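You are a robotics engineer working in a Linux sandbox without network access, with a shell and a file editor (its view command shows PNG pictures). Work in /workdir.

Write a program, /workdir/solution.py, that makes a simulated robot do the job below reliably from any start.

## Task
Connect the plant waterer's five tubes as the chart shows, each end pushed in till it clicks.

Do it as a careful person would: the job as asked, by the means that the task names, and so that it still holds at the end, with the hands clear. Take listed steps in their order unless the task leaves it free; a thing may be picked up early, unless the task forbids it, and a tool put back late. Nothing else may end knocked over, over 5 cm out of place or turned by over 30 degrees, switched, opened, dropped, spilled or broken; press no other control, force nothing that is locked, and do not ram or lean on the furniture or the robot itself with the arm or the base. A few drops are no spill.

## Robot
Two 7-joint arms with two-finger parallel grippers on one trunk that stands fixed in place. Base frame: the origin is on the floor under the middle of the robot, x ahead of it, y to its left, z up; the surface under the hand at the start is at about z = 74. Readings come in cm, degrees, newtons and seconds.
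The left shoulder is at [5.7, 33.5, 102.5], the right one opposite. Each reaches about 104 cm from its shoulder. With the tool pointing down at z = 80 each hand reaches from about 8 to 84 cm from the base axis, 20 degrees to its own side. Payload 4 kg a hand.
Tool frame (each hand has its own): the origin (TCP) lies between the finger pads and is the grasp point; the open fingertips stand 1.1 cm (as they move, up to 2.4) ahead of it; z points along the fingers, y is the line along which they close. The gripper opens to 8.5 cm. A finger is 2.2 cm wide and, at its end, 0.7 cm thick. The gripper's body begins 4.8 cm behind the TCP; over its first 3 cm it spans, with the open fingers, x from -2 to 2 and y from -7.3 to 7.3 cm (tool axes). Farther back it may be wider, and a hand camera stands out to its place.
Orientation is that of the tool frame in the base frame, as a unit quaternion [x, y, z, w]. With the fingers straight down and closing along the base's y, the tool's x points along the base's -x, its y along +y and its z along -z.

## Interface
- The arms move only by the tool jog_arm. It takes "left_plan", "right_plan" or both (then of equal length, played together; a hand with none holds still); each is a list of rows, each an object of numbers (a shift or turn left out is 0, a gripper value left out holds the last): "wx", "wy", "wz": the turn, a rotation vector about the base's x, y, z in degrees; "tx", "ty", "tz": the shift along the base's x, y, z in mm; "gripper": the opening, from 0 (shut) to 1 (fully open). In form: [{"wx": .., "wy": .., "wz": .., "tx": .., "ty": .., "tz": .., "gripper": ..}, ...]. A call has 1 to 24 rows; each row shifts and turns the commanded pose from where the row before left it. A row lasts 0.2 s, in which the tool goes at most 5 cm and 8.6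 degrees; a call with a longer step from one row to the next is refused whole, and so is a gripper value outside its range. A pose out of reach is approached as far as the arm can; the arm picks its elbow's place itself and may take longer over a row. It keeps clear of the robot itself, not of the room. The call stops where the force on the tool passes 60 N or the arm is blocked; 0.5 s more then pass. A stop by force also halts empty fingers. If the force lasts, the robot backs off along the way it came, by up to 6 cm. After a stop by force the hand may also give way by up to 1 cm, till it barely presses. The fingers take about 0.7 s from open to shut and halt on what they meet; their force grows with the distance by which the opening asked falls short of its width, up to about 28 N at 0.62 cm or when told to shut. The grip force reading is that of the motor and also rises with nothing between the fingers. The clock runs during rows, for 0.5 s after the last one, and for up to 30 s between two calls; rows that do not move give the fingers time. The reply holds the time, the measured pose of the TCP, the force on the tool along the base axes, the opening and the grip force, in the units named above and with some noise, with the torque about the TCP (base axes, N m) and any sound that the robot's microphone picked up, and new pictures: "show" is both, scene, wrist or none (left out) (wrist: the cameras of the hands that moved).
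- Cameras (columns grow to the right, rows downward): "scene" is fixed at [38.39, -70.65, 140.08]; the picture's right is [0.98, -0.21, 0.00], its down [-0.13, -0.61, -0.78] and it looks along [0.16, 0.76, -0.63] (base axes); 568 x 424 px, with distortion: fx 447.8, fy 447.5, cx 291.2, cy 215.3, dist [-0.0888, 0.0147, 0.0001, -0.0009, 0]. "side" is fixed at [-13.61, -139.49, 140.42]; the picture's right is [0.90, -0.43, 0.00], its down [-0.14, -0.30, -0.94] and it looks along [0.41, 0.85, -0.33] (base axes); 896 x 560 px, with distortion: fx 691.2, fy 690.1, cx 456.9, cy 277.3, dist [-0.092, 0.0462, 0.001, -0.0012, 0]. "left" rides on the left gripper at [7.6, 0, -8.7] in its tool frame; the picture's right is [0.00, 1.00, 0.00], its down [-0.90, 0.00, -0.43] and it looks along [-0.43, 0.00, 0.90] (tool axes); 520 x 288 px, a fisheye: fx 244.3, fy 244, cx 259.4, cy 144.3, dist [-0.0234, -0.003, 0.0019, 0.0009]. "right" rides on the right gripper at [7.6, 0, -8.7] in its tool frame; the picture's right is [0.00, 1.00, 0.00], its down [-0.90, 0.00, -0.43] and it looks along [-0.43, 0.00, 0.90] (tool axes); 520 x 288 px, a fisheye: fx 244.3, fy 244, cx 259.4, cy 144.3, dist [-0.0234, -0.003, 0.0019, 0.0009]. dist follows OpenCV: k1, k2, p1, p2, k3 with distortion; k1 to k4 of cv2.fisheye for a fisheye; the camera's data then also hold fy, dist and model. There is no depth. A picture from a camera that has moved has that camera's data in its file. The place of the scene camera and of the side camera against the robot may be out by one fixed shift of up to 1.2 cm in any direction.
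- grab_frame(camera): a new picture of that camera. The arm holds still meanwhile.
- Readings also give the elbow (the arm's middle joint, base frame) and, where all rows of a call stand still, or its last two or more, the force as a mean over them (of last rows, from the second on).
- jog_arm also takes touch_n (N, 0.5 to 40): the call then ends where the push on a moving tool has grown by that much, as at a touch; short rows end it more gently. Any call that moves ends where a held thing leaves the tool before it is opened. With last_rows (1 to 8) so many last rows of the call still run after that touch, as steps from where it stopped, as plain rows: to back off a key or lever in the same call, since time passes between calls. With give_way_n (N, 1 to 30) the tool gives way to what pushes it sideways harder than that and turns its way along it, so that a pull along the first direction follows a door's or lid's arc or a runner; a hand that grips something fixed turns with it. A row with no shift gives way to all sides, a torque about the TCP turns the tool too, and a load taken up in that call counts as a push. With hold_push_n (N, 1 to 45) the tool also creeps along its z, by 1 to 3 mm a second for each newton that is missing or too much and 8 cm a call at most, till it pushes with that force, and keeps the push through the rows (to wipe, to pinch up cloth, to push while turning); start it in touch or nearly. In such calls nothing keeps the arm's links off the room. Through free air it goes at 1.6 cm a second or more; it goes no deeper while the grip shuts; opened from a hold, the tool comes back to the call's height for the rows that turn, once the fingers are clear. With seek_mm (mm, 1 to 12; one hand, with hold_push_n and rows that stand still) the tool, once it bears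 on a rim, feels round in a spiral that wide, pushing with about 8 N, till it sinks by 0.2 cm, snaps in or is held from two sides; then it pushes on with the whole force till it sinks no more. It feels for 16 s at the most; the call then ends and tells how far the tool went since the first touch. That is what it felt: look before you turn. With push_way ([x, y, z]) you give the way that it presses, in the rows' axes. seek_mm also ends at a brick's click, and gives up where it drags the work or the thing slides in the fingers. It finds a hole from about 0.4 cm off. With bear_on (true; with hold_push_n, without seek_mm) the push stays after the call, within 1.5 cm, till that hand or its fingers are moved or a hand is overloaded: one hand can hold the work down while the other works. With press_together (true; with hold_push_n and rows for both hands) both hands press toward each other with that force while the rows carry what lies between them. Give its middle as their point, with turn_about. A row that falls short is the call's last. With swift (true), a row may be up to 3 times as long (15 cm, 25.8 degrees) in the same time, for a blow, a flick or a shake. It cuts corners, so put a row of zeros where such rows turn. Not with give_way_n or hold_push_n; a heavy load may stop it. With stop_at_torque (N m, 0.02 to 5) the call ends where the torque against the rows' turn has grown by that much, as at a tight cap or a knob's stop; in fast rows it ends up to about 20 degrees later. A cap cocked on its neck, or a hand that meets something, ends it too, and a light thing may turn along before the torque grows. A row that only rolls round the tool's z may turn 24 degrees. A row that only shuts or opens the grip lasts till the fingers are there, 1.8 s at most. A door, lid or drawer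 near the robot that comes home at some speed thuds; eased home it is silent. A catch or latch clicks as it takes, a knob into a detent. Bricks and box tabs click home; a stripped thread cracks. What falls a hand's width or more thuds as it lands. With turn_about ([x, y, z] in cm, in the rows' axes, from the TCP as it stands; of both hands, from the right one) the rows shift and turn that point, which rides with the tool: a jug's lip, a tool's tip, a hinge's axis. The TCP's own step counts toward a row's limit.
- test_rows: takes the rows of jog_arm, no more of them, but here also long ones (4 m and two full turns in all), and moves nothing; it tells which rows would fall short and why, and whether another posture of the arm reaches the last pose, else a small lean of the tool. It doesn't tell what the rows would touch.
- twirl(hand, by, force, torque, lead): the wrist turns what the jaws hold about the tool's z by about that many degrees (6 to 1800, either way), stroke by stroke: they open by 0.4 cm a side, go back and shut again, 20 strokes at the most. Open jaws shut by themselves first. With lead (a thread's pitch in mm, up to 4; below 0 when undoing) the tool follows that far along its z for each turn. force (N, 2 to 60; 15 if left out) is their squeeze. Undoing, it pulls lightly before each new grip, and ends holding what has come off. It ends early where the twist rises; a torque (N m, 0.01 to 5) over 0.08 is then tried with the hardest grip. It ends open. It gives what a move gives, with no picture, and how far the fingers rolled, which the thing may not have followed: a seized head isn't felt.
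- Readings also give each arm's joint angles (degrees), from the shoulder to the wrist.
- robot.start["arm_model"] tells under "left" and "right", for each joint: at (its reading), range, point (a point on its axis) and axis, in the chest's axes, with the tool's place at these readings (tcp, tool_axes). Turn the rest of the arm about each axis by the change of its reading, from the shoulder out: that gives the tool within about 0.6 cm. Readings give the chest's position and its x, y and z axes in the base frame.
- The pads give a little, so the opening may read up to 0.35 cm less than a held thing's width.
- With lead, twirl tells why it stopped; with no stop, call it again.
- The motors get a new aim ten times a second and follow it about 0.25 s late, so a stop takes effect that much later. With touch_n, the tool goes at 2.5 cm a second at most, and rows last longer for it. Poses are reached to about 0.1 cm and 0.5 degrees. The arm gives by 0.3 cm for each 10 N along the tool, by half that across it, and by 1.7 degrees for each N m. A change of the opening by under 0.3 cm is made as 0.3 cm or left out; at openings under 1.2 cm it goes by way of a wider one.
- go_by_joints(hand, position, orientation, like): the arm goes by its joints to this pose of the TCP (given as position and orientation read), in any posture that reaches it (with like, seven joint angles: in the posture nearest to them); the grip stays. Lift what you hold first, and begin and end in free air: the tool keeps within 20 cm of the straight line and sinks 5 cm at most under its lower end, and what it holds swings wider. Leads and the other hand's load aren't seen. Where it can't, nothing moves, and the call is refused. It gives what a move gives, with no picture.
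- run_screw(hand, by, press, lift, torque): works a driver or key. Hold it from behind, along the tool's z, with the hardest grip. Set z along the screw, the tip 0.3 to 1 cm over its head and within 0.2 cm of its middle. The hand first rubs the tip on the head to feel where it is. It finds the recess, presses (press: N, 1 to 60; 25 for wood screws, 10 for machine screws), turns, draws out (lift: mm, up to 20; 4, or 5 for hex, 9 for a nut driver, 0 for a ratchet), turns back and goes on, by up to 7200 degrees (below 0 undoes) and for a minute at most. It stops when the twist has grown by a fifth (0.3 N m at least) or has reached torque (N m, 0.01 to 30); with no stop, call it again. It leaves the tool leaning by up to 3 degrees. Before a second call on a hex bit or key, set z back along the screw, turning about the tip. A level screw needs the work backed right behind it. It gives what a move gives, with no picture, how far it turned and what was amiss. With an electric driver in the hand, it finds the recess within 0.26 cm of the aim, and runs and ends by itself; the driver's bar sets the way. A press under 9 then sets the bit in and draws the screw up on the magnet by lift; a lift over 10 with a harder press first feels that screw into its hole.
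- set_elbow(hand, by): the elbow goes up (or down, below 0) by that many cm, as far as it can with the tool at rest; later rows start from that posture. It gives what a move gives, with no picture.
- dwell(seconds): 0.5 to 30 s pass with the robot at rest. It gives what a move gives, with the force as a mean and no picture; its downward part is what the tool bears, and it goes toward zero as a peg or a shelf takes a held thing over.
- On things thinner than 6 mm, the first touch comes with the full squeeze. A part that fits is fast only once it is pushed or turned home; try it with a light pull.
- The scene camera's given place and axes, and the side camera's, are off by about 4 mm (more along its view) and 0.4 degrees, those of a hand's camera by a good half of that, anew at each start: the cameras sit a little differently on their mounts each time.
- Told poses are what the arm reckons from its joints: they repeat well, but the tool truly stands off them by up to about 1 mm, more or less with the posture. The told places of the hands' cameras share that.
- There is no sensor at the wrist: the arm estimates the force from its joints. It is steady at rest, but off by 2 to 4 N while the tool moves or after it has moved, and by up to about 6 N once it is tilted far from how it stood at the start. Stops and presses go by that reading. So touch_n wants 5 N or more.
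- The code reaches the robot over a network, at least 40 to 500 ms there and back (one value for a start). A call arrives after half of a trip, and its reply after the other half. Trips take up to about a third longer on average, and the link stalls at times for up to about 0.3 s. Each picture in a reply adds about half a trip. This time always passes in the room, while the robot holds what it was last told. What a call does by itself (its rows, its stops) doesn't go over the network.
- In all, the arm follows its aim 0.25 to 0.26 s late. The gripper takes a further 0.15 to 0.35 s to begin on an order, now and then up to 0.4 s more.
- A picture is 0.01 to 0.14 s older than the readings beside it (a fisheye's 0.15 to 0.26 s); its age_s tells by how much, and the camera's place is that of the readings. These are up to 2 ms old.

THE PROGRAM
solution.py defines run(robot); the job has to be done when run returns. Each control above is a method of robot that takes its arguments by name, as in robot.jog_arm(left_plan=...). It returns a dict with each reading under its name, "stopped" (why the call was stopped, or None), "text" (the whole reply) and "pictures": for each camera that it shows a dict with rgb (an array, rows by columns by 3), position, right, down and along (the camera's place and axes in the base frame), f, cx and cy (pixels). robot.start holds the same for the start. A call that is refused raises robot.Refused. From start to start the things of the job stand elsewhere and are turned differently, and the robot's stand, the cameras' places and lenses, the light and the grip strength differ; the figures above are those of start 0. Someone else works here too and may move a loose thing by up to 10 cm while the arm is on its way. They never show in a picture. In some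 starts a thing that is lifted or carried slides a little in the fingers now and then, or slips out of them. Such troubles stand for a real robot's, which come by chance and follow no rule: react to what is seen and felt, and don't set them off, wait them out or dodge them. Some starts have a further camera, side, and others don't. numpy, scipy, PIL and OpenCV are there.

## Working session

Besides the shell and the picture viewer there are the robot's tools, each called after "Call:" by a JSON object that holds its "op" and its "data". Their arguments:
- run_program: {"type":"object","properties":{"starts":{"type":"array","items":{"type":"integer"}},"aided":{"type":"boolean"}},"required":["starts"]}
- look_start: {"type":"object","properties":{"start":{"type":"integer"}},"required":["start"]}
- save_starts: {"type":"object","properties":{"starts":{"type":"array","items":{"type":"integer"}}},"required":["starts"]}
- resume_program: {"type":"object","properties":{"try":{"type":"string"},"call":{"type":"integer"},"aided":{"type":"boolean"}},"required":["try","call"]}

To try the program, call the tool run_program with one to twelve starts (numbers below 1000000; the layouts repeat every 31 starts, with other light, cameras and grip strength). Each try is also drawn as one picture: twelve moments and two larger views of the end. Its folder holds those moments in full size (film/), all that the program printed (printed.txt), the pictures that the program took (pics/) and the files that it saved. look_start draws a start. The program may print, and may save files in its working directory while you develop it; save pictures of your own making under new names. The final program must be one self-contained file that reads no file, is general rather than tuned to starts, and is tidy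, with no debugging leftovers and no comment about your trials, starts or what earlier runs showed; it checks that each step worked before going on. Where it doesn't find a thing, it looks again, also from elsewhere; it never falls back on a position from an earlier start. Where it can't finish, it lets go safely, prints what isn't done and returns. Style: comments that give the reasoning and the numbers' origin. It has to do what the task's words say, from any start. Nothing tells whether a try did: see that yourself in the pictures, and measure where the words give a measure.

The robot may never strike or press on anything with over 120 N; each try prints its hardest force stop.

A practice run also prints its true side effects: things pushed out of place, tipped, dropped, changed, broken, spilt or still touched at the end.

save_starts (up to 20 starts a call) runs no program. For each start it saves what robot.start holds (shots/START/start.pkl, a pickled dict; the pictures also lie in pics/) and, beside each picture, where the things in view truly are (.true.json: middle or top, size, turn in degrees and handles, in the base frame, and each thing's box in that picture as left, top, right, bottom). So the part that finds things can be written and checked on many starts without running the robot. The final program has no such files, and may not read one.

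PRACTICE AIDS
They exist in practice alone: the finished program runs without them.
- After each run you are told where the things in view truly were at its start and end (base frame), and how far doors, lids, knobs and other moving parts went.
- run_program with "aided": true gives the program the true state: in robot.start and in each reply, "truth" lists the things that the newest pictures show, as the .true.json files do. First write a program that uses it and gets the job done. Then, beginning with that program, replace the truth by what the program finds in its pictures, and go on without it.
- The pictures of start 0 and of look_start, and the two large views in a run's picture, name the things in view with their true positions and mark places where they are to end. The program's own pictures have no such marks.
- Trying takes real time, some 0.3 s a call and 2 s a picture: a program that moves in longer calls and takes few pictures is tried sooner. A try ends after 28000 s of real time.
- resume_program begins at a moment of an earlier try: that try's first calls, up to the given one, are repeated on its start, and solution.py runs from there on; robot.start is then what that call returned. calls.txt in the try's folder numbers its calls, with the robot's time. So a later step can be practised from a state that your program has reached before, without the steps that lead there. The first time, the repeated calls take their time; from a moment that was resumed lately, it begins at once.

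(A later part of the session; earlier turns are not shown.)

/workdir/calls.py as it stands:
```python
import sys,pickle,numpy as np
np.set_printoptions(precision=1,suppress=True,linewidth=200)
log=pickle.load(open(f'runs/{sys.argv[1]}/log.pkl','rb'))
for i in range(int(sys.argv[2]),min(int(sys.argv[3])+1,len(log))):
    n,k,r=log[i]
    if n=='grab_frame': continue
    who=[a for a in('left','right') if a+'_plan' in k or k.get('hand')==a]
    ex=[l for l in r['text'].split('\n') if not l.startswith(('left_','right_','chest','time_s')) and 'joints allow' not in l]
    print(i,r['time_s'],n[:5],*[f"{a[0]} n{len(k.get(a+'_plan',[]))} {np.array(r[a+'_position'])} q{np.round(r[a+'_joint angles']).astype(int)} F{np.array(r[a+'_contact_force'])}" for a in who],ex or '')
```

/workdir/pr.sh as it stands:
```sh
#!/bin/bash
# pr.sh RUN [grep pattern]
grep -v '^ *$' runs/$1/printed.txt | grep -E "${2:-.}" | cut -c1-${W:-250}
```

```bash
cd /workdir; cat src/b_vision.py
```

```text
# ---------------------------------------------------------------------------- seeing

class View:
    """One picture of a hand's fisheye camera, balanced so that the table is (1, 1, 1)."""

    def __init__(self, picture, grey=None, shift=0.0):
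        self.eye = np.array(picture["position"], float) + shift
        self.axes = np.array([picture[k] for k in ("right", "down", "along")], float)
        self.focal = np.array([picture["f"], picture["fy"]], float)
        self.middle = np.array([picture["cx"], picture["cy"]], float)
        self.lens = np.array(picture["dist"], float)
        self.rgb = picture["rgb"].astype(np.float32)
        # The lens's round rim cuts off the corners, about 255 px from the middle.
        rows, cols = np.indices(self.rgb.shape[:2])
        self.free = (np.hypot(cols - self.middle[0], rows - self.middle[1]) < 250).astype(np.float32)
        self.grey = self.table_colour() if grey is None else grey
        self.rgb /= self.grey.astype(np.float32)
        self.masks = {}

    def table_colour(self):
        """The table fills most of what lies before the robot, so the median is its colour."""
        spots = grid([34, -35, TABLE], [60, 35, TABLE], 1.0).reshape(-1, 3)
        colours = self.at(self.rgb, spots[self.sees(spots)])
        return np.median(colours, axis=0) if len(colours) > 50 else np.median(self.rgb, axis=(0, 1))

    def project(self, points):
        p = (np.asarray(points, float) - self.eye) @ self.axes.T
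        r = np.hypot(p[..., 0], p[..., 1]) + 1e-12
        t = np.arctan2(r, p[..., 2])
        s = t * np.polyval(np.r_[self.lens[::-1], 1], t * t) / r
        return p[..., :2] * s[..., None] * self.focal + self.middle

    def cm_per_pixel(self, point):
        return dist(point, self.eye) / self.focal[0]

    @staticmethod
    def sample(image, pixels):
        """The image's values at pixels of any shape; 0 outside of it."""
        flat = pixels.reshape(-1, 2).astype(np.float32)
        padded = np.zeros((len(flat) // 1024 + 1, 1024, 2), np.float32)
        padded.reshape(-1, 2)[:len(flat)] = np.clip(flat, -9, 9999)
        values = cv2.remap(image, padded, None, cv2.INTER_LINEAR)
        return values.reshape(-1, *image.shape[2:])[:len(flat)].reshape(pixels.shape[:-1] + image.shape[2:])

    def at(self, image, points):
        return self.sample(image, self.project(points))

    def sees(self, points):
        return self.at(self.free, points) > 0.5

    def hide(self, corners):
        """Marks the outline of a convex body, such as a finger, as showing nothing."""
        outline = cv2.convexHull(np.clip(self.project(corners), -2000, 2000).astype(np.int32))
        cv2.fillConvexPoly(self.free, outline, 0)

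    def blurred(self, image, point, cm):
        return cv2.GaussianBlur(image, (0, 0), max(cm / self.cm_per_pixel(point), 0.5))

    def mask(self, colour):
        """How far each pixel has this tube's colour, from 0 to 1."""
        if colour not in self.masks:
            rgb = cv2.GaussianBlur(self.rgb, (0, 0), 0.7)
            # The added 0.06 keeps the grain of dark pixels from passing for colour.
            tint = (rgb + 0.06) / (rgb + 0.06).sum(-1, keepdims=True) - 1 / 3
            depth = np.linalg.norm(tint, axis=-1) + 1e-6
            if colour == "black":
                # A black barrel has 0.2 to 0.5 of the table's brightness.
                mask = ramp(rgb.max(-1), 0.72, 0.48) * ramp(depth, 0.11, 0.06)
            else:
                hue = np.array(HUES[colour]) - 1 / 3
                off = np.degrees(np.arccos(np.clip(tint @ unit(hue) / depth, -1, 1)))
                # The trough's terracotta is only some 13 degrees of hue from the red.
                near, far = (7, 15) if colour == "red" else (14, 26)
                mask = ramp(depth / np.linalg.norm(hue), 0.22, 0.55) * ramp(off, far, near)
            self.masks[colour] = (mask * self.free).astype(np.float32)
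        return self.masks[colour]

    def disc(self, point, cm):
        size = int(cm / self.cm_per_pixel(point)) | 1
        return cv2.getStructuringElement(cv2.MORPH_ELLIPSE, (size, size))

    def solid(self, colour, point):
        """The mask with glints filled in; on a barrel they are stripes up to 0.6 cm wide."""
        return cv2.morphologyEx(self.mask(colour), cv2.MORPH_CLOSE, self.disc(point, 0.8))

    def strength(self, colour):
        """Like mask, but linear in the pixels' values, so that blur doesn't shift its edges. For
        black it levels off above mid grey, or the chart's print would outweigh the plug before it."""
        if colour == "black":
            return -np.tanh(self.rgb.mean(-1) / 0.6)
        return (self.rgb @ unit(np.array(HUES[colour]) - 1 / 3)).astype(np.float32)

    def contrast(self, colour):
        """Falls by 1 or more from a tube to what is behind it. For black that is a ratio of 1.6
        in brightness, which also tells it from the tank's dark lid."""
        if colour == "black":
            return -2.1 * np.log(cv2.GaussianBlur(self.rgb, (0, 0), 0.7).max(-1) + 0.05)
        return 1.4 * self.mask(colour)

    def edges(self, image, points, outward, reach, signed):
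        """Looks for an edge across each point, up to reach pixels either way.

        Gives the edges' pixels, their normals and their steepness. With signed, only an edge
        counts at which the image falls outward.
        """
        pixels = self.project(points)
        across = unit(np.cross(outward, points - self.eye))
        along = self.project(points + 0.1 * across) - pixels
        normal = unit(along[:, ::-1] * [1, -1])
        normal *= np.sign((normal * (self.project(points + 0.1 * outward) - pixels)).sum(1))[:, None]
        steps = np.arange(-reach - 1, reach + 1.01, 0.25)
        spots = (pixels[:, None, None] + steps[:, None, None] * normal[:, None, None]
                 + np.array([-1, 0, 1])[:, None] * along[:, None, None])
        slope = -4 * ndimage.gaussian_filter1d(self.sample(image, spots).mean(2), 3, axis=1, order=1)
        slope = np.maximum(slope, 0) if signed else np.linalg.norm(slope, axis=-1)
        peaks = (slope[:, 1:-1] >= slope[:, :-2]) & (slope[:, 1:-1] > slope[:, 2:])
        rating = slope[:, 1:-1] * peaks * np.exp(-(steps[1:-1] / reach) ** 2) * (abs(steps[1:-1]) <= reach)
        k, i = rating.argmax(1) + 1, np.arange(len(points))
        before, top, after = slope[i, k - 1], slope[i, k], slope[i, k + 1]
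        shift = steps[k] + 0.125 * np.clip((after - before) / (2 * top - before - after + 1e-9), -1, 1)
        shown = (self.sample(self.free, spots[:, [0, -1], 1]).min(1) > 0.5) & (rating.max(1) > 0)
        return pixels + shift[:, None] * normal, normal, top * shown


def fit_outline(views, images, outline, guess, prior, signed, reaches):
    """Moves a model till its outline lies on the edges of all views.

    outline(view, parameters) gives points and their outward directions; prior(parameters) gives
    further residuals. Returns the parameters and the share of the outline that met an edge.
    """
    x = np.append(guess, 0.0)       # the last one: by how many pixels blur swells the outline
    for reach in reaches:
        found = [v.edges(im, *outline(v, x[:-1]), reach, signed) for v, im in zip(views, images)]
        steep = np.concatenate([f[2] for f in found])
        weight = np.minimum(steep / max(np.percentile(steep, 60), 0.02), 1)

        def misses(y):
            return np.concatenate([((v.project(outline(v, y[:-1])[0]) - pixels) * normal).sum(1) + y[-1]
                                   for v, (pixels, normal, _) in zip(views, found)])

        for _ in range(2):          # edges are good to about 0.5 px; strays lose their weight
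            trust = weight / np.sqrt(1 + (misses(x) / (0.35 * reach)) ** 2) / 0.5
            x = least_squares(lambda y: np.r_[misses(y) * trust, prior(y[:-1]), y[-1] / 0.3], x,
                              diff_step=1e-5, max_nfev=8).x
    return x[:-1], float(np.mean((abs(misses(x)) < 1.0) & (weight > 0.3)))


class Plug:
    """A plug's place and axis, and how well it matched."""

    def __init__(self, place, axis, score=0.0):
        self.place, self.axis, self.score = np.array(place, float), unit(axis), score

    @property
    def tip(self):
        return self.place + (BARREL_HALF + SPIGOT) * self.axis


def plug_outline(view, place, axis):
    """Points on the edges between a barrel's colour and the rest, and their outward directions."""
    side = unit(np.cross(axis, place - view.eye))
    near = np.cross(axis, side)
    near *= np.sign(near @ (view.eye - place))
    points, outward = [], []
    flanks = [(s, BARREL_R) for s in (-1.0, -0.6, -0.2, 0.2, 0.6, 1.0)]
    # The tube leaves the cone straight, and the longer base makes the axis more exact.
    flanks += [(s, TUBE_R) for s in (-2.4, -2.8, -3.2, -3.6)]
    for s, r in flanks:
        for sign in (1, -1):
            points.append(place + s * axis + sign * r * side)
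            outward.append(sign * side)
    # An end that faces away shows its rim's near half. On an end that faces the camera the
    # colour ends at the far half of the rim, and at the near half of the cone's foot.
    for end in (1, -1):
        middle = place + end * RIM * axis
        facing = end * axis @ (view.eye - middle) > 0
        if not facing:
            arcs = [(BARREL_R, 1, t) for t in (-0.5, -0.35, -0.15, 0.15, 0.35, 0.5)]
        elif end == 1:
            arcs = [(BARREL_R, -1, t) for t in (-0.55, -0.48, -0.4, 0.4, 0.48, 0.55)]
        else:
            arcs = [(CONE_R, 1, t) for t in (-0.3, -0.2, -0.07, 0.07, 0.2, 0.3)]
        for r, half, t in arcs:
            points.append(middle + t * side + half * np.sqrt(r * r - t * t) * near)
            outward.append(end * axis)
    return np.array(points), np.array(outward)


def plug_scores(view, colour, places, axes):
    """How like a plug each place looks with each axis; about 1 for a clean one, 0 for none."""
    ray = unit(places - view.eye)[:, None]
    cos = (ray * axes).sum(-1, keepdims=True)
    along, sin = unit(axes - cos * ray), np.sqrt(1 - cos ** 2)
    # Where the barrel's colour ends in the picture, ahead and behind, and where the tube's begins.
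    front = BARREL_HALF * sin + 0.8 * BARREL_R * abs(cos)
    back = -BARREL_HALF * sin + CONE_R * cos
    tube = -(BARREL_HALF + CONE) * sin - 0.3
    pixels = view.project(places)[:, None]
    slopes = np.stack([view.project(places + 0.1 * e) - pixels[:, 0] for e in (X, Y, Z)], 1) * 10
    along, side = along @ slopes, np.cross(ray, along) @ slopes
    mask, contrast = view.solid(colour, places.mean(0)), view.contrast(colour)

    def at(image, s, t):
        return view.sample(image, pixels + s * along + t * side)

    # Each pair is a spot on the plug or its tube and one just off it.
    pairs = [((k * sin, 0.45 * t), (k * sin, 0.98 * t)) for k in (-0.9, 0, 0.9) for t in (1, -1)]
    pairs += [((front - 0.35, 0.3 * t), (front + 0.35, 0.5 * t)) for t in (1, -1)]
    pairs += [((back + 0.35, 0.2 * t), (back - 0.35, 0.2 * t)) for t in (1, -1)]
    pairs += [((tube - k, 0), (tube - k, 0.6 * t)) for k in (0.1, 1.0) for t in (1, -1)]
    edges = np.mean([np.clip(at(contrast, *on) - at(contrast, *off), -1, 1) for on, off in pairs], axis=0)
    inside = np.mean([at(mask, k * sin, 0) for k in (-0.5, 0.2, 0.9)], axis=0)
    return edges - 0.5 * (1 - inside)


def refine_plug(views, colour, plug, slack=(0.6, 0.6, 0.6), lean=0.3, frame=np.eye(3)):
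    """Fits a plug to the edges. slack (cm, along frame's columns) and lean (rad) say how far
    off the given plug may be."""
    def outline(view, x):
        return plug_outline(view, x[:3], unit(x[3:]))

    def prior(x):
        return np.r_[(x[:3] - plug.place) @ frame / slack, (x[3:] - plug.axis) / lean]

    first = max(2.5, 0.3 / views[0].cm_per_pixel(plug.place))
    x, share = fit_outline(views, [v.strength(colour) for v in views], outline,
                           np.r_[plug.place, plug.axis], prior, True, (first, 2.5, 1.8))
    return Plug(x[:3], x[3:], share)


def find_plugs(views, colour, places, axes, most=2):
    """The plugs of this colour among the places and axes on offer, the likeliest first."""
    places = places.reshape(-1, 3)
    middle = places.mean(0)
    # Blurred by half a barrel's radius, a barrel stays over 0.6 and a tube falls under it.
    thick, broad = (np.array([v.at(v.blurred(v.solid(colour, middle), middle, cm), places) for v in views])
                    for cm in (0.35, 1.5))
    rating = np.where(thick.min(0) > 0.5, (thick - broad).mean(0), 0)
    places, rating, best = places[rating > 0.1], rating[rating > 0.1], []
    # Only the best places are scored, blob by blob, so that a large dark thing can't hog them all.
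    while rating.any() and len(best) < 30:
        blob = np.flatnonzero((np.linalg.norm(places - places[rating.argmax()], axis=1) < 1.0) & (rating > 0))
        best.append(places[blob[np.argsort(-rating[blob])[:50]]])
        rating[blob] = 0
    if not best:
        return []
    places = np.concatenate(best)
    scores = np.mean([plug_scores(v, colour, places, axes) for v in views], axis=0)
    plugs = []
    while len(plugs) < most and scores.max() > 0.42:
        i, k = np.unravel_index(scores.argmax(), scores.shape)
        plugs.append(Plug(places[i], axes[k], float(scores[i, k])))
        # Another plug may touch this one, but can't overlap it in the picture.
        off, side = places - places[i], unit(np.cross(axes[k], places[i] - views[0].eye))
        scores[(abs(off @ axes[k]) < 2.4) & (abs(off @ side) < 1.25)] = 0
    return plugs


def shows(view, colour, plug):
    """Whether the plug's colour is where its barrel should be."""
    side = unit(np.cross(plug.axis, plug.place - view.eye))
    spots = np.array([plug.place + s * plug.axis + t * side for s in (-0.7, 0, 0.7) for t in (-0.3, 0, 0.3)])
    return view.at(view.solid(colour, plug.place), spots).mean() > 0.5


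def slide_of(views, colour, plugs):
    """How far a held plug sits ahead of where it is reckoned to be, going by the front rim of its
    barrel. plugs gives the reckoned plug for each view."""
    slides, falls = np.arange(-1.2, 1.21, 0.05), 0
    for view, plug in zip(views, plugs):
        side = unit(np.cross(plug.axis, plug.place - view.eye))
        rim = plug.place + RIM * plug.axis + 0.55 * np.cross(plug.axis, side) + np.outer(slides, plug.axis)
        barrel = view.at(view.solid(colour, plug.place), rim - 0.4 * plug.axis)
        for t in (-0.4, 0.4):
            on, off = (view.at(view.contrast(colour), rim + t * side + s * plug.axis) for s in (-0.12, 0.12))
            falls = falls + np.clip(on - off, -1, 1) * barrel
    return float(np.average(slides, weights=np.maximum(falls - 0.7 * falls.max(), 0) + 1e-9))


def tail_score(view, colour, plug):
    """How clearly a thin line runs on from a plug's cone, followed for 8 cm; about 1 for a tube.
    Leaves and other things of a plug's colour and size have none."""
    step = 0.5 / view.cm_per_pixel(plug.place)
    spot, beyond = view.project(plug.place - np.outer([2.2, 3.2], plug.axis))
    angle, contrast, lines = azimuth_of(beyond - spot), view.contrast(colour), []
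    for _ in range(16):
        angles = angle + np.arange(-20, 21, 4)
        ways = np.array([heading(a)[:2] for a in angles]) * step
        spots = spot + np.array([1, 2])[:, None, None] * ways
        beside = [view.sample(contrast, spots + 1.3 * sign * ways[:, ::-1] * [1, -1]) for sign in (1, -1)]
        line = np.minimum(view.sample(contrast, spots) - np.maximum(*beside), 1.2).mean(0)
        best = np.argmax(line - 0.004 * abs(angles - angle))    # straight on under a crossing tube
        spot, angle = spots[0, best], angles[best]
        lines.append(np.clip(line[best], 0, 1))
    return float(np.mean(lines))


def lies_under(view, colour, others, spots):
    """How clearly another tube crosses over this one: its colour shows in a gap of this one's line."""
    def thin(name):
        """Only lines count, so that the dark floor isn't taken for the black tube."""
        return view.mask(name) * ramp(view.blurred(view.mask(name), spots.mean(0), 1.2), 0.62, 0.45)

    if not others:
        return 0.0
    own = thin(colour)
    cover = np.max([view.at(thin(name), spots) for name in others], axis=0) * (1 - view.at(own, spots))
    spots, cover = spots[cover > 0.4], cover[cover > 0.4]
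    if not len(spots):
        return 0.0
    ways = np.array([heading(a) for a in range(0, 180, 6)])
    # Half the gap is 0.5 cm at a square crossing, and more at a shallow one or under a plug.
    lines = [np.min([view.at(own, spots[:, None] + sign * (gap + step) * ways)
                     for sign in (1, -1) for step in (0, 0.4, 0.8)], axis=0).max(1) for gap in (0.5, 0.9, 1.4)]
    return float(np.minimum(np.max(lines, axis=0), cover).max())


def crowding(view, middle):
    """A picture of how thickly things of the tubes' colours lie about a point: about 0.95 on a
    barrel and 0.6 on a tube."""
    return view.blurred(np.max([view.solid(name, middle) for name in (*HUES, "black")], axis=0), middle, 0.3)


def clutter(view, points, parts):
    """How far each point may lie in some thing other than the parts, from 0 to 1. A point that is
    seen against bare table is in free air."""
    rgb = cv2.GaussianBlur(view.rgb, (0, 0), 1.0)
    light = rgb.mean(-1)
    things = ((np.ptp(rgb, axis=-1) > 0.3 * (light + 0.1)) | (light > 1.4) | (light < 0.4)).astype(np.float32)
    middle = points.reshape(-1, 3).mean(0)
    things = cv2.morphologyEx(things, cv2.MORPH_OPEN, view.disc(np.r_[middle[:2], TABLE], 2.2))     # wider than a plug
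    bare = view.at(view.blurred((1 - things) * view.free, middle, 0.7), points)
    # What lies behind a point doesn't count if it is one of the parts, or the floor beyond the
    # table's edge.
    ground = view.eye + (points - view.eye) * ((TABLE - view.eye[2]) / (points[..., 2:] - view.eye[2]))
    rays = np.linspace(points, ground, 10)
    known = np.min([part.gap(rays).min(0) for part in parts.values()], axis=0) < 1.2
    return np.where(known | (ground[..., 0] < parts["pump"].place[0] - NEAR_EDGE + 4), 0, 1 - bare)


def pad_outline():
    """Points on the edges of the fully open pads, in the tool's frame, and the way in which the
    picture gets lighter across them. Each pad is a grey plate with a dark facing; the sizes are
    means over many pictures."""
    y, tip, foot, half = FULL_OPENING / 2, 1.1, -2.43, 0.975
    edges = (([half, y, tip], [half, y + 0.6, tip], Z, 4), ([half, y, tip], [-half, y, tip], -Y, 6),
             ([-half, y, tip], [-half, y, foot], -Y, 8), ([half, y + 0.28, tip], [half, y + 0.28, foot], Y, 8),
             ([half, y + 0.28, foot], [half, y + 0.75, foot], Z, 3))
    points, lighter = [], []
    for start, end, way, count in edges:
        for t in np.linspace(0.2, 0.8, count):
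            point = start + t * np.subtract(end, start)
            across = unit(np.cross(np.subtract(end, start), point - CAMERA))
            for mirror in ([1, 1, 1], [1, -1, 1]):
                points.append(point * mirror)
                lighter.append(across * np.sign(across @ way) * mirror)
    return np.array(points), np.array(lighter)


def find_mount(views, poses):
    """How far a hand's camera sits off its told place, in the tool's frame, going by where the
    open pads appear. The error is often 3 mm, which is too much for a grip on a plug."""
    points, lighter = pad_outline()
    images = [-np.log(view.rgb.mean(-1) + 0.15) for view in views]
    poses = dict(zip(views, poses))

    def outline(view, shift):
        place, axes = poses[view]
        return place + (points - shift) @ axes.T, lighter @ axes.T

    shifts, scores = grid([-0.8] * 3, [0.8] * 3, 0.1).reshape(-1, 3), 0
    for view, image in zip(views, images):
        spots, ways = outline(view, shifts[:, None])
        steps = view.at(image, spots - 0.1 * ways) - view.at(image, spots + 0.1 * ways)
        scores = scores + np.clip(steps, -0.3, 0.3).mean(1)
    return fit_outline(views, images, outline, shifts[scores.argmax()], lambda x: x / 0.3, True, (3, 2, 1.5))


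def port_outline(view, place):
    """Points on a port's rim and mouth, and their outward directions."""
    angles = np.radians(np.r_[np.arange(0, 360, 15), np.arange(0, 360, 30)])
    outward = np.stack([np.cos(angles), np.sin(angles), 0 * angles], -1)
    return place + outward * np.r_[[BOSS_R] * 24, [MOUTH_R] * 12][:, None], outward


def find_port(views, guess, within, slack=0.25):
    """A port's place within so many cm of the guess, and the share of its outline that shows.
    slack (cm) is how far off the guess's height may be."""
    places = grid(guess - [within, within, 0], guess + [within, within, 0], 0.07).reshape(-1, 3)
    scores = 0
    for view in views:
        ring, outward = port_outline(view, np.zeros(3))
        # The foot of the boss and its flanks tell the top's rim from the foot's.
        toward = unit((view.eye - guess) * [1, 1, 0])
        front = np.flatnonzero(outward[:24] @ toward > 0.2)[::2]
        flanks = np.cross(Z, toward) * np.array([[1], [-1], [1], [-1]])
        ring = np.r_[ring, ring[front] - BOSS_HEIGHT * Z, BOSS_R * flanks - np.outer([0.4, 0.4, 0.8, 0.8], Z)]
        outward = np.r_[outward, outward[front], flanks]
        along = view.project(guess + ring + 0.1 * np.cross(outward, Z)) - view.project(guess + ring)
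        normal = unit(along[:, ::-1] * [1, -1])
        light = view.blurred(np.sqrt(view.rgb[..., 2].copy()), guess, 0.07)
        slopes = np.dstack([cv2.Sobel(light, -1, 1, 0), cv2.Sobel(light, -1, 0, 1)]) / 8
        across = abs((view.at(slopes, places[:, None] + ring) * normal).sum(-1))
        # Steepness per cm, capped so that one strong edge can't outweigh a whole faint ring.
        scores = scores + np.minimum(across / view.cm_per_pixel(guess), 0.3).mean(1)
    coarse = places[scores.argmax()]

    def prior(x):
        return (x - coarse) / [1.0, 1.0, slack]

    return fit_outline(views, [v.rgb for v in views], port_outline, coarse, prior, False, (2.5, 2.0, 1.5))


class Part:
    """The pump, the trough or the tank: how it looks from above, and where it stands.

    Its own axes are u (away from the robot) and v (to the left), from the middle of its ports.
    """

    def __init__(self, ports, top, face, body, shade, marks, plants=None):
        self.ports = ports          # each port's v
        self.top = top              # height of the ports' tops
        self.face = face            # height of the face they stand on
        self.body = body            # least u, greatest u and half the length along v
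        self.shade = shade          # brightness of the face, and of the ports
        self.marks = marks          # patches on the face: u, v, half sizes, brightness
        self.boxes = [([body[0], -body[2], TABLE - 9], [body[1], body[2], face])] + ([plants] if plants else [])
        self.place, self.yaw = None, 0.0

    def to_room(self, points):
        return np.asarray(points, float) @ turn(Z, self.yaw).T + self.place * [1, 1, 0]

    def port(self, name):
        return self.to_room([0, self.ports[name], self.top])

    def gap(self, points):
        """How far points are from the part; below 0 inside it."""
        own = (points - self.place * [1, 1, 0]) @ turn(Z, self.yaw)
        beyond = np.array([np.maximum(low - own, own - high) for low, high in self.boxes])
        return (np.linalg.norm(np.maximum(beyond, 0), axis=-1) + np.minimum(beyond.max(-1), 0)).min(0)

    def template(self, yaw, step):
        """The part from above, how much each spot of that counts, and the picture's half size.
        The walls hide the table beside the face, so the rim counts little."""
        u0, u1, half = self.body
        size = step * np.ceil(np.array([max(-u0, u1) + 1.5, half + 1.5, 0]) / step)
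        u, v, _ = np.moveaxis(grid(-size, size, step)[:, :, 0] @ turn(Z, yaw), -1, 0)
        outside = np.maximum(np.maximum(u0 - u, u - u1), abs(v) - half)
        image = np.where(outside < 0, self.shade[0], 1.0)
        for mu, mv, du, dv, shade in self.marks:
            image[(abs(u - mu) < du) & (abs(v - mv) < dv)] = shade
        weight = np.select([outside < 0, outside < 1.5], [1, 0.25], 0)
        for pv in self.ports.values():
            image[np.hypot(u, v - pv) < BOSS_R] = self.shade[1]
            weight[np.hypot(u, v - pv) < 2 * BOSS_R] = 3
        return cv2.GaussianBlur(image.astype(np.float32), (0, 0), 1.0), weight.astype(np.float32), size

    def match(self, views, low, high, yaws=range(-45, 46, 3)):
        """The best correlation of the template with a map of the face's plane, between two
        corners: score, place and yaw. What the fingers hide is left out."""
        step, best = 0.3, (0.0, None, 0.0)
        height = (self.top + self.face) / 2
        margin = np.array([8.7, self.body[2] + 1.8, 0])
        spots = grid([*low, height] - margin, [*high, height] + margin, step)[:, :, 0]
        for view in views:
            seen = view.sees(spots).astype(np.float32)
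            image = np.minimum(view.at(view.rgb[..., 2].copy(), spots), 1.7)
            for yaw in yaws:
                template, weight, size = self.template(yaw, step)
                n, a, b, aa, bb, ab = (cv2.matchTemplate(seen * image ** p, weight * template ** q, cv2.TM_CCORR)
                                       for p, q in ((0, 0), (1, 0), (0, 1), (2, 0), (0, 2), (1, 1)))
                n = np.maximum(n, 1)
                spread = np.maximum(aa - a * a / n, 0.003 * n) * np.maximum(bb - b * b / n, 0.003 * n)
                scores = (ab - a * b / n) / np.sqrt(spread) * ramp(n / weight.sum(), 0.2, 0.85)
                i, k = np.unravel_index(scores.argmax(), scores.shape)
                if scores[i, k] > best[0]:
                    best = (float(scores[i, k]), spots[i, k] + size, float(yaw))
        return best


def make_parts():
    """Sizes as measured in rectified close pictures; brightness is that against the table."""
    pump = dict(zip(("IN", "1", "2", "3", "4"), 3.82 * np.array([2, 1, 0, -1, -2])))
    trough = dict(zip(("PARSLEY", "ROCKET", "OREGANO", "CHARD"), 8.25 * np.array([1.5, 0.5, -0.5, -1.5])))
    return {
        "pump": Part(pump, 79.6, 78.4, (-5.3, 2.6, 10.0), (1.6, 0.9),
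                     [(-3.0, v, 0.8, 0.5, 1.1) for v in pump.values()]),
        "trough": Part(trough, 81.8, 80.6, (-4.3, 6.8, 17.0), (0.25, 1.3),
                       [(-2.9, v, 1.1, 3.5, 1.4) for v in trough.values()], ([2, -15, TABLE], [6.9, 15, 85.3])),
        "tank": Part({"TANK": 0.0}, 85.2, 84.0, (-5.7, 4.6, 5.7), (0.45, 1.3), [(-3.2, 0, 0.7, 2.4, 0.9)]),
    }
```

View /workdir/runs/026_start134/film.png

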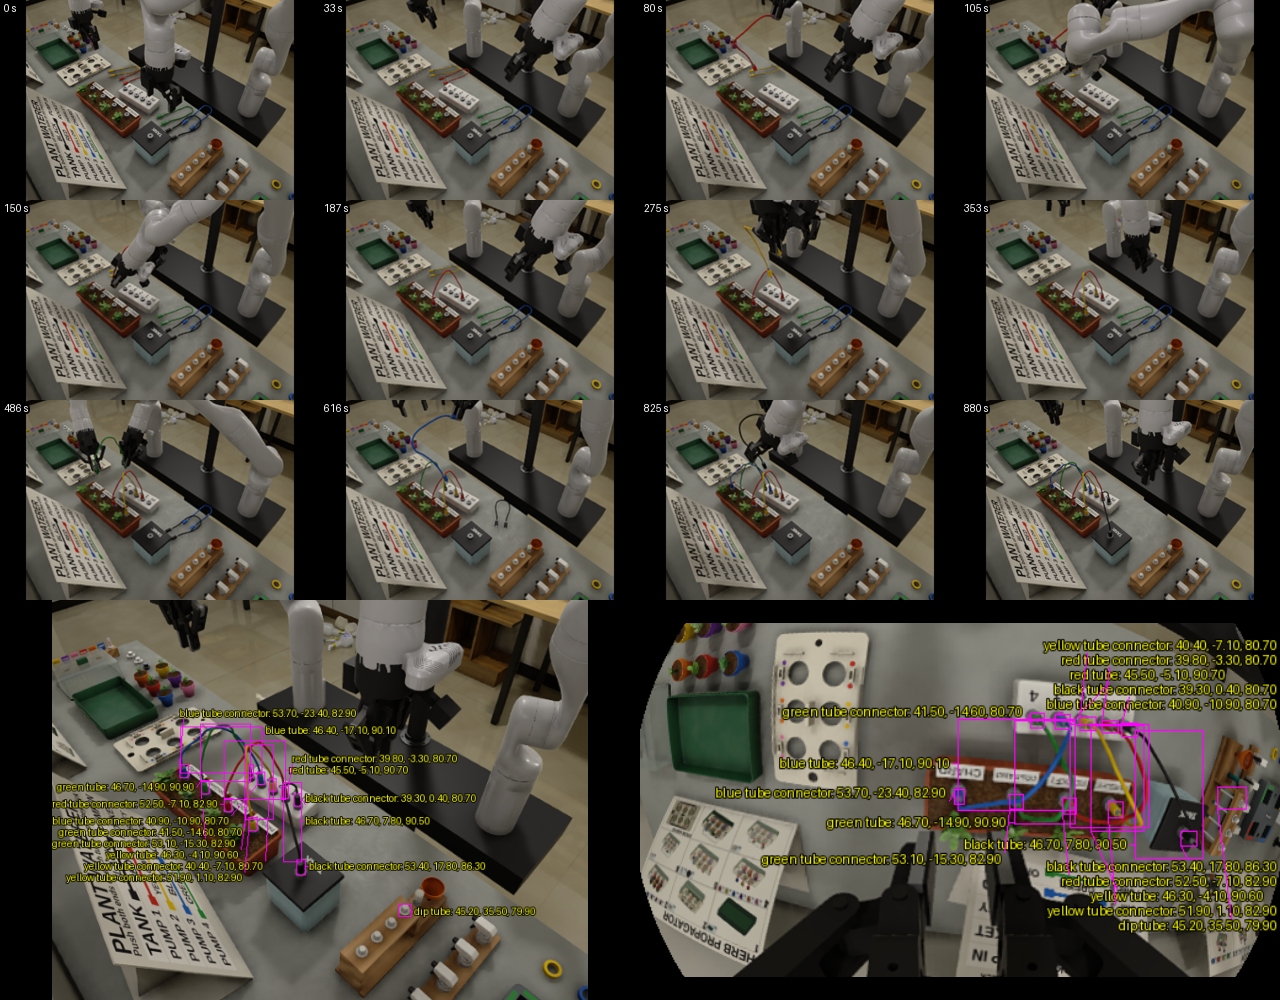

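```bash
cd /workdir; cat t49.py; sed -n 244,252p runs/026_start134/calls.txt | cut -c1-200; ls runs/026_start134/pics | wc -l
```

```text
# whole pictures with the true plugs marked: RUN:call:colour
from t28 import *
ims=[];L=[];C={}
for a in sys.argv[1:]:
    run,j,col=a.split(':'); j=int(j)
    if run not in C: C[run]=views_of(run)
    log,txt,V=C[run]
    i=[i for i in sorted(V) if i<=j][-1]; v=V[i](); im=show(v)
    T=[t for t in v.truth if t['name']==col+' tube connector']
    print(a,[(t['centre'],t['tilt']) for t in T])
    for t in T: cv2.circle(im,tuple(int(x) for x in v.project(t['centre'])),16,(255,0,255),1)
    ims.append(im); L.append(f'{run[4:]} {i}')
mont(ims,2 if len(ims)<7 else 3,'tmp/a.png',L,1)
244 537.9 s jog_arm
245 545.5 s jog_arm
246 546.2 s grab_frame
247 550.2 s jog_arm
248 552.0 s jog_arm
249 554.5 s jog_arm
250 556.5 s jog_arm
251 559.1 s jog_arm
252 560.9 s jog_arm
234
```

```bash
cd /workdir; python3 t49.py 026_start134:246:blue 026_start134:263:blue 026_start127:317:blue 026_start127:335:blue; python3 calls.py 026_start134 246 250 | cut -c1-300;  python3 calls.py 026_start127 317 321 | cut -c1-300
```

```text
026_start134:246:blue []
026_start134:263:blue []
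026_start127:317:blue []
026_start127:335:blue []
247 550.2 jog_a l n9 [33.1 17.2 76.8] q[ -4  44 -45 127  54  35  98] F[-1.3  1.   0.8] 
248 552.0 jog_a l n1 [33.2 16.9 77.4] q[ -4  43 -46 127  53  35  98] F[-3.1 -1.4 15.6] 
249 554.5 jog_a l n1 [33.2 16.9 77.7] q[ -4  42 -46 127  52  35  98] F[-0.8  1.  -0.8] 
250 556.5 jog_a l n6 [33.5 17.2 82.8] q[-11  38 -56 124  42  45 108] F[-0.9  2.  -0.4] 
318 735.2 jog_a l n8 [53.  29.5 76.7] q[-22  54 -45  98  47  52 151] F[1.5 1.2 0.8] 
319 737.4 jog_a l n5 [49.6 30.3 76.7] q[-24  51 -45 105  48  48 149] F[-0.6  1.  -0.7] 
320 738.7 jog_a l n1 [49.6 30.3 76.7] q[-24  51 -45 105  48  48 149] F[-0.6  1.1 -0.7] 
321 740.0 jog_a l n1 [49.6 30.3 76.7] q[-24  51 -45 105  48  48 149] F[-0.6  1.2 -0.7] 
```

View /workdir/tmp/a.png

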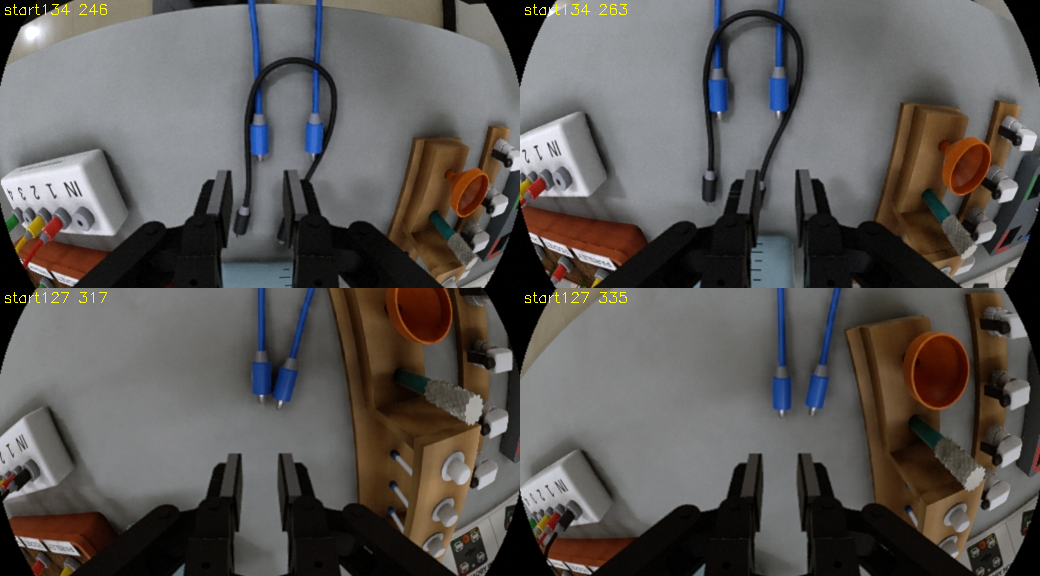

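```bash
cd /workdir; cat > t57.py <<'E'
import pickle,glob,numpy as np
for run in sorted(glob.glob('runs/026_*')):
    log=pickle.load(open(run+'/log.pkl','rb'))
    shut={'left':False,'right':False}; W=[]; first=[]
    for i,(n,k,r) in enumerate(log):
        for a in shut:
            g=[row['gripper'] for row in k.get(a+'_plan',[]) if 'gripper' in row]
            if g: shut[a]=g[-1]==0
            if shut[a] and n!='grab_frame': (first if g else W).append((r[a+'_width'],i))
    print(run,len(W),min(W),max(W),'first',min(first),max(first))
    del log
E
python3 t57.py; W=200 ./pr.sh 026_start129 'shift|pushed' | head -20
```

```text
runs/026_start125 236 (1.35, 29) (1.39, 372) first (1.35, 60) (1.39, 354)
runs/026_start127 234 (1.34, 62) (1.41, 392) first (0.58, 320) (1.41, 374)
runs/026_start128 234 (1.36, 110) (1.4, 371) first (1.4, 25) (1.4, 353)
runs/026_start129 240 (1.36, 61) (1.4, 375) first (1.36, 60) (1.4, 357)
runs/026_start131 235 (1.36, 117) (1.41, 371) first (1.41, 25) (1.41, 354)
runs/026_start132 233 (1.34, 61) (1.41, 372) first (1.34, 60) (1.41, 354)
runs/026_start133 236 (1.36, 76) (1.4, 371) first (1.36, 205) (1.4, 353)
runs/026_start134 235 (1.36, 63) (1.4, 395) first (1.12, 248) (1.4, 377)
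runs/026_start138 236 (1.39, 24) (1.39, 371) first (1.39, 23) (1.39, 353)
runs/026_start143 235 (1.33, 28) (1.39, 370) first (1.36, 24) (1.39, 337)
runs/026_start149 236 (1.36, 27) (1.39, 374) first (1.36, 26) (1.39, 356)
runs/026_start152 236 (1.36, 30) (1.41, 372) first (1.41, 25) (1.41, 354)
[76 176s] pushed right [ 0.02 -0.   -1.03] [ 0.2  1.5 -0.1] 1.36 1 [nan nan nan]
[78 182s] pushed left [ 0.01  0.05 -0.93] [ 2.8 -3.9  1.6] 1.4 2 [nan nan nan]
[148 337s] pushed right [ 0.01  0.01 -0.98] [1.1 1.8 0.2] 1.4 3 [nan nan nan]
[150 342s] pushed left [-0.12 -0.01  0.05] [ 1.3 -2.4  1.1] 1.36 3 [nan nan nan]
[150 342s] shift 0.27 0
[152 346s] pushed left [-0.18  0.29  0.05] [2.5 0.1 0. ] 1.36 3 [nan nan nan]
[152 346s] shift -0.27 0
[154 351s] pushed left [ 0.13 -0.19 -0.87] [ 1.6 -1.   0.9] 1.36 4 [nan nan nan]
[225 537s] pushed left [-0.08 -0.01 -0.93] [ 1.9 -2.3  1.2] 1.36 5 [nan nan nan]
[227 542s] pushed right [ 0.05  0.03 -1.08] [0.9 2.9 2.3] 1.4 6 [nan nan nan]
[298 703s] pushed left [ 0.01 -0.04 -0.94] [ 4.7 -3.4  1.9] 1.4 7 [nan nan nan]
[300 709s] pushed right [ 0.06  0.04 -1.02] [0.  2.  0.2] 1.4 8 [nan nan nan]
[373 881s] pushed right [-0.08  0.04 -0.94] [-1.2  1.9  1.4] 1.4 9 [nan nan nan]
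[375 886s] pushed left [-0.01  0.03 -0.88] [ 4.6 -0.7  0.9] 1.4 10 [nan nan nan]
```

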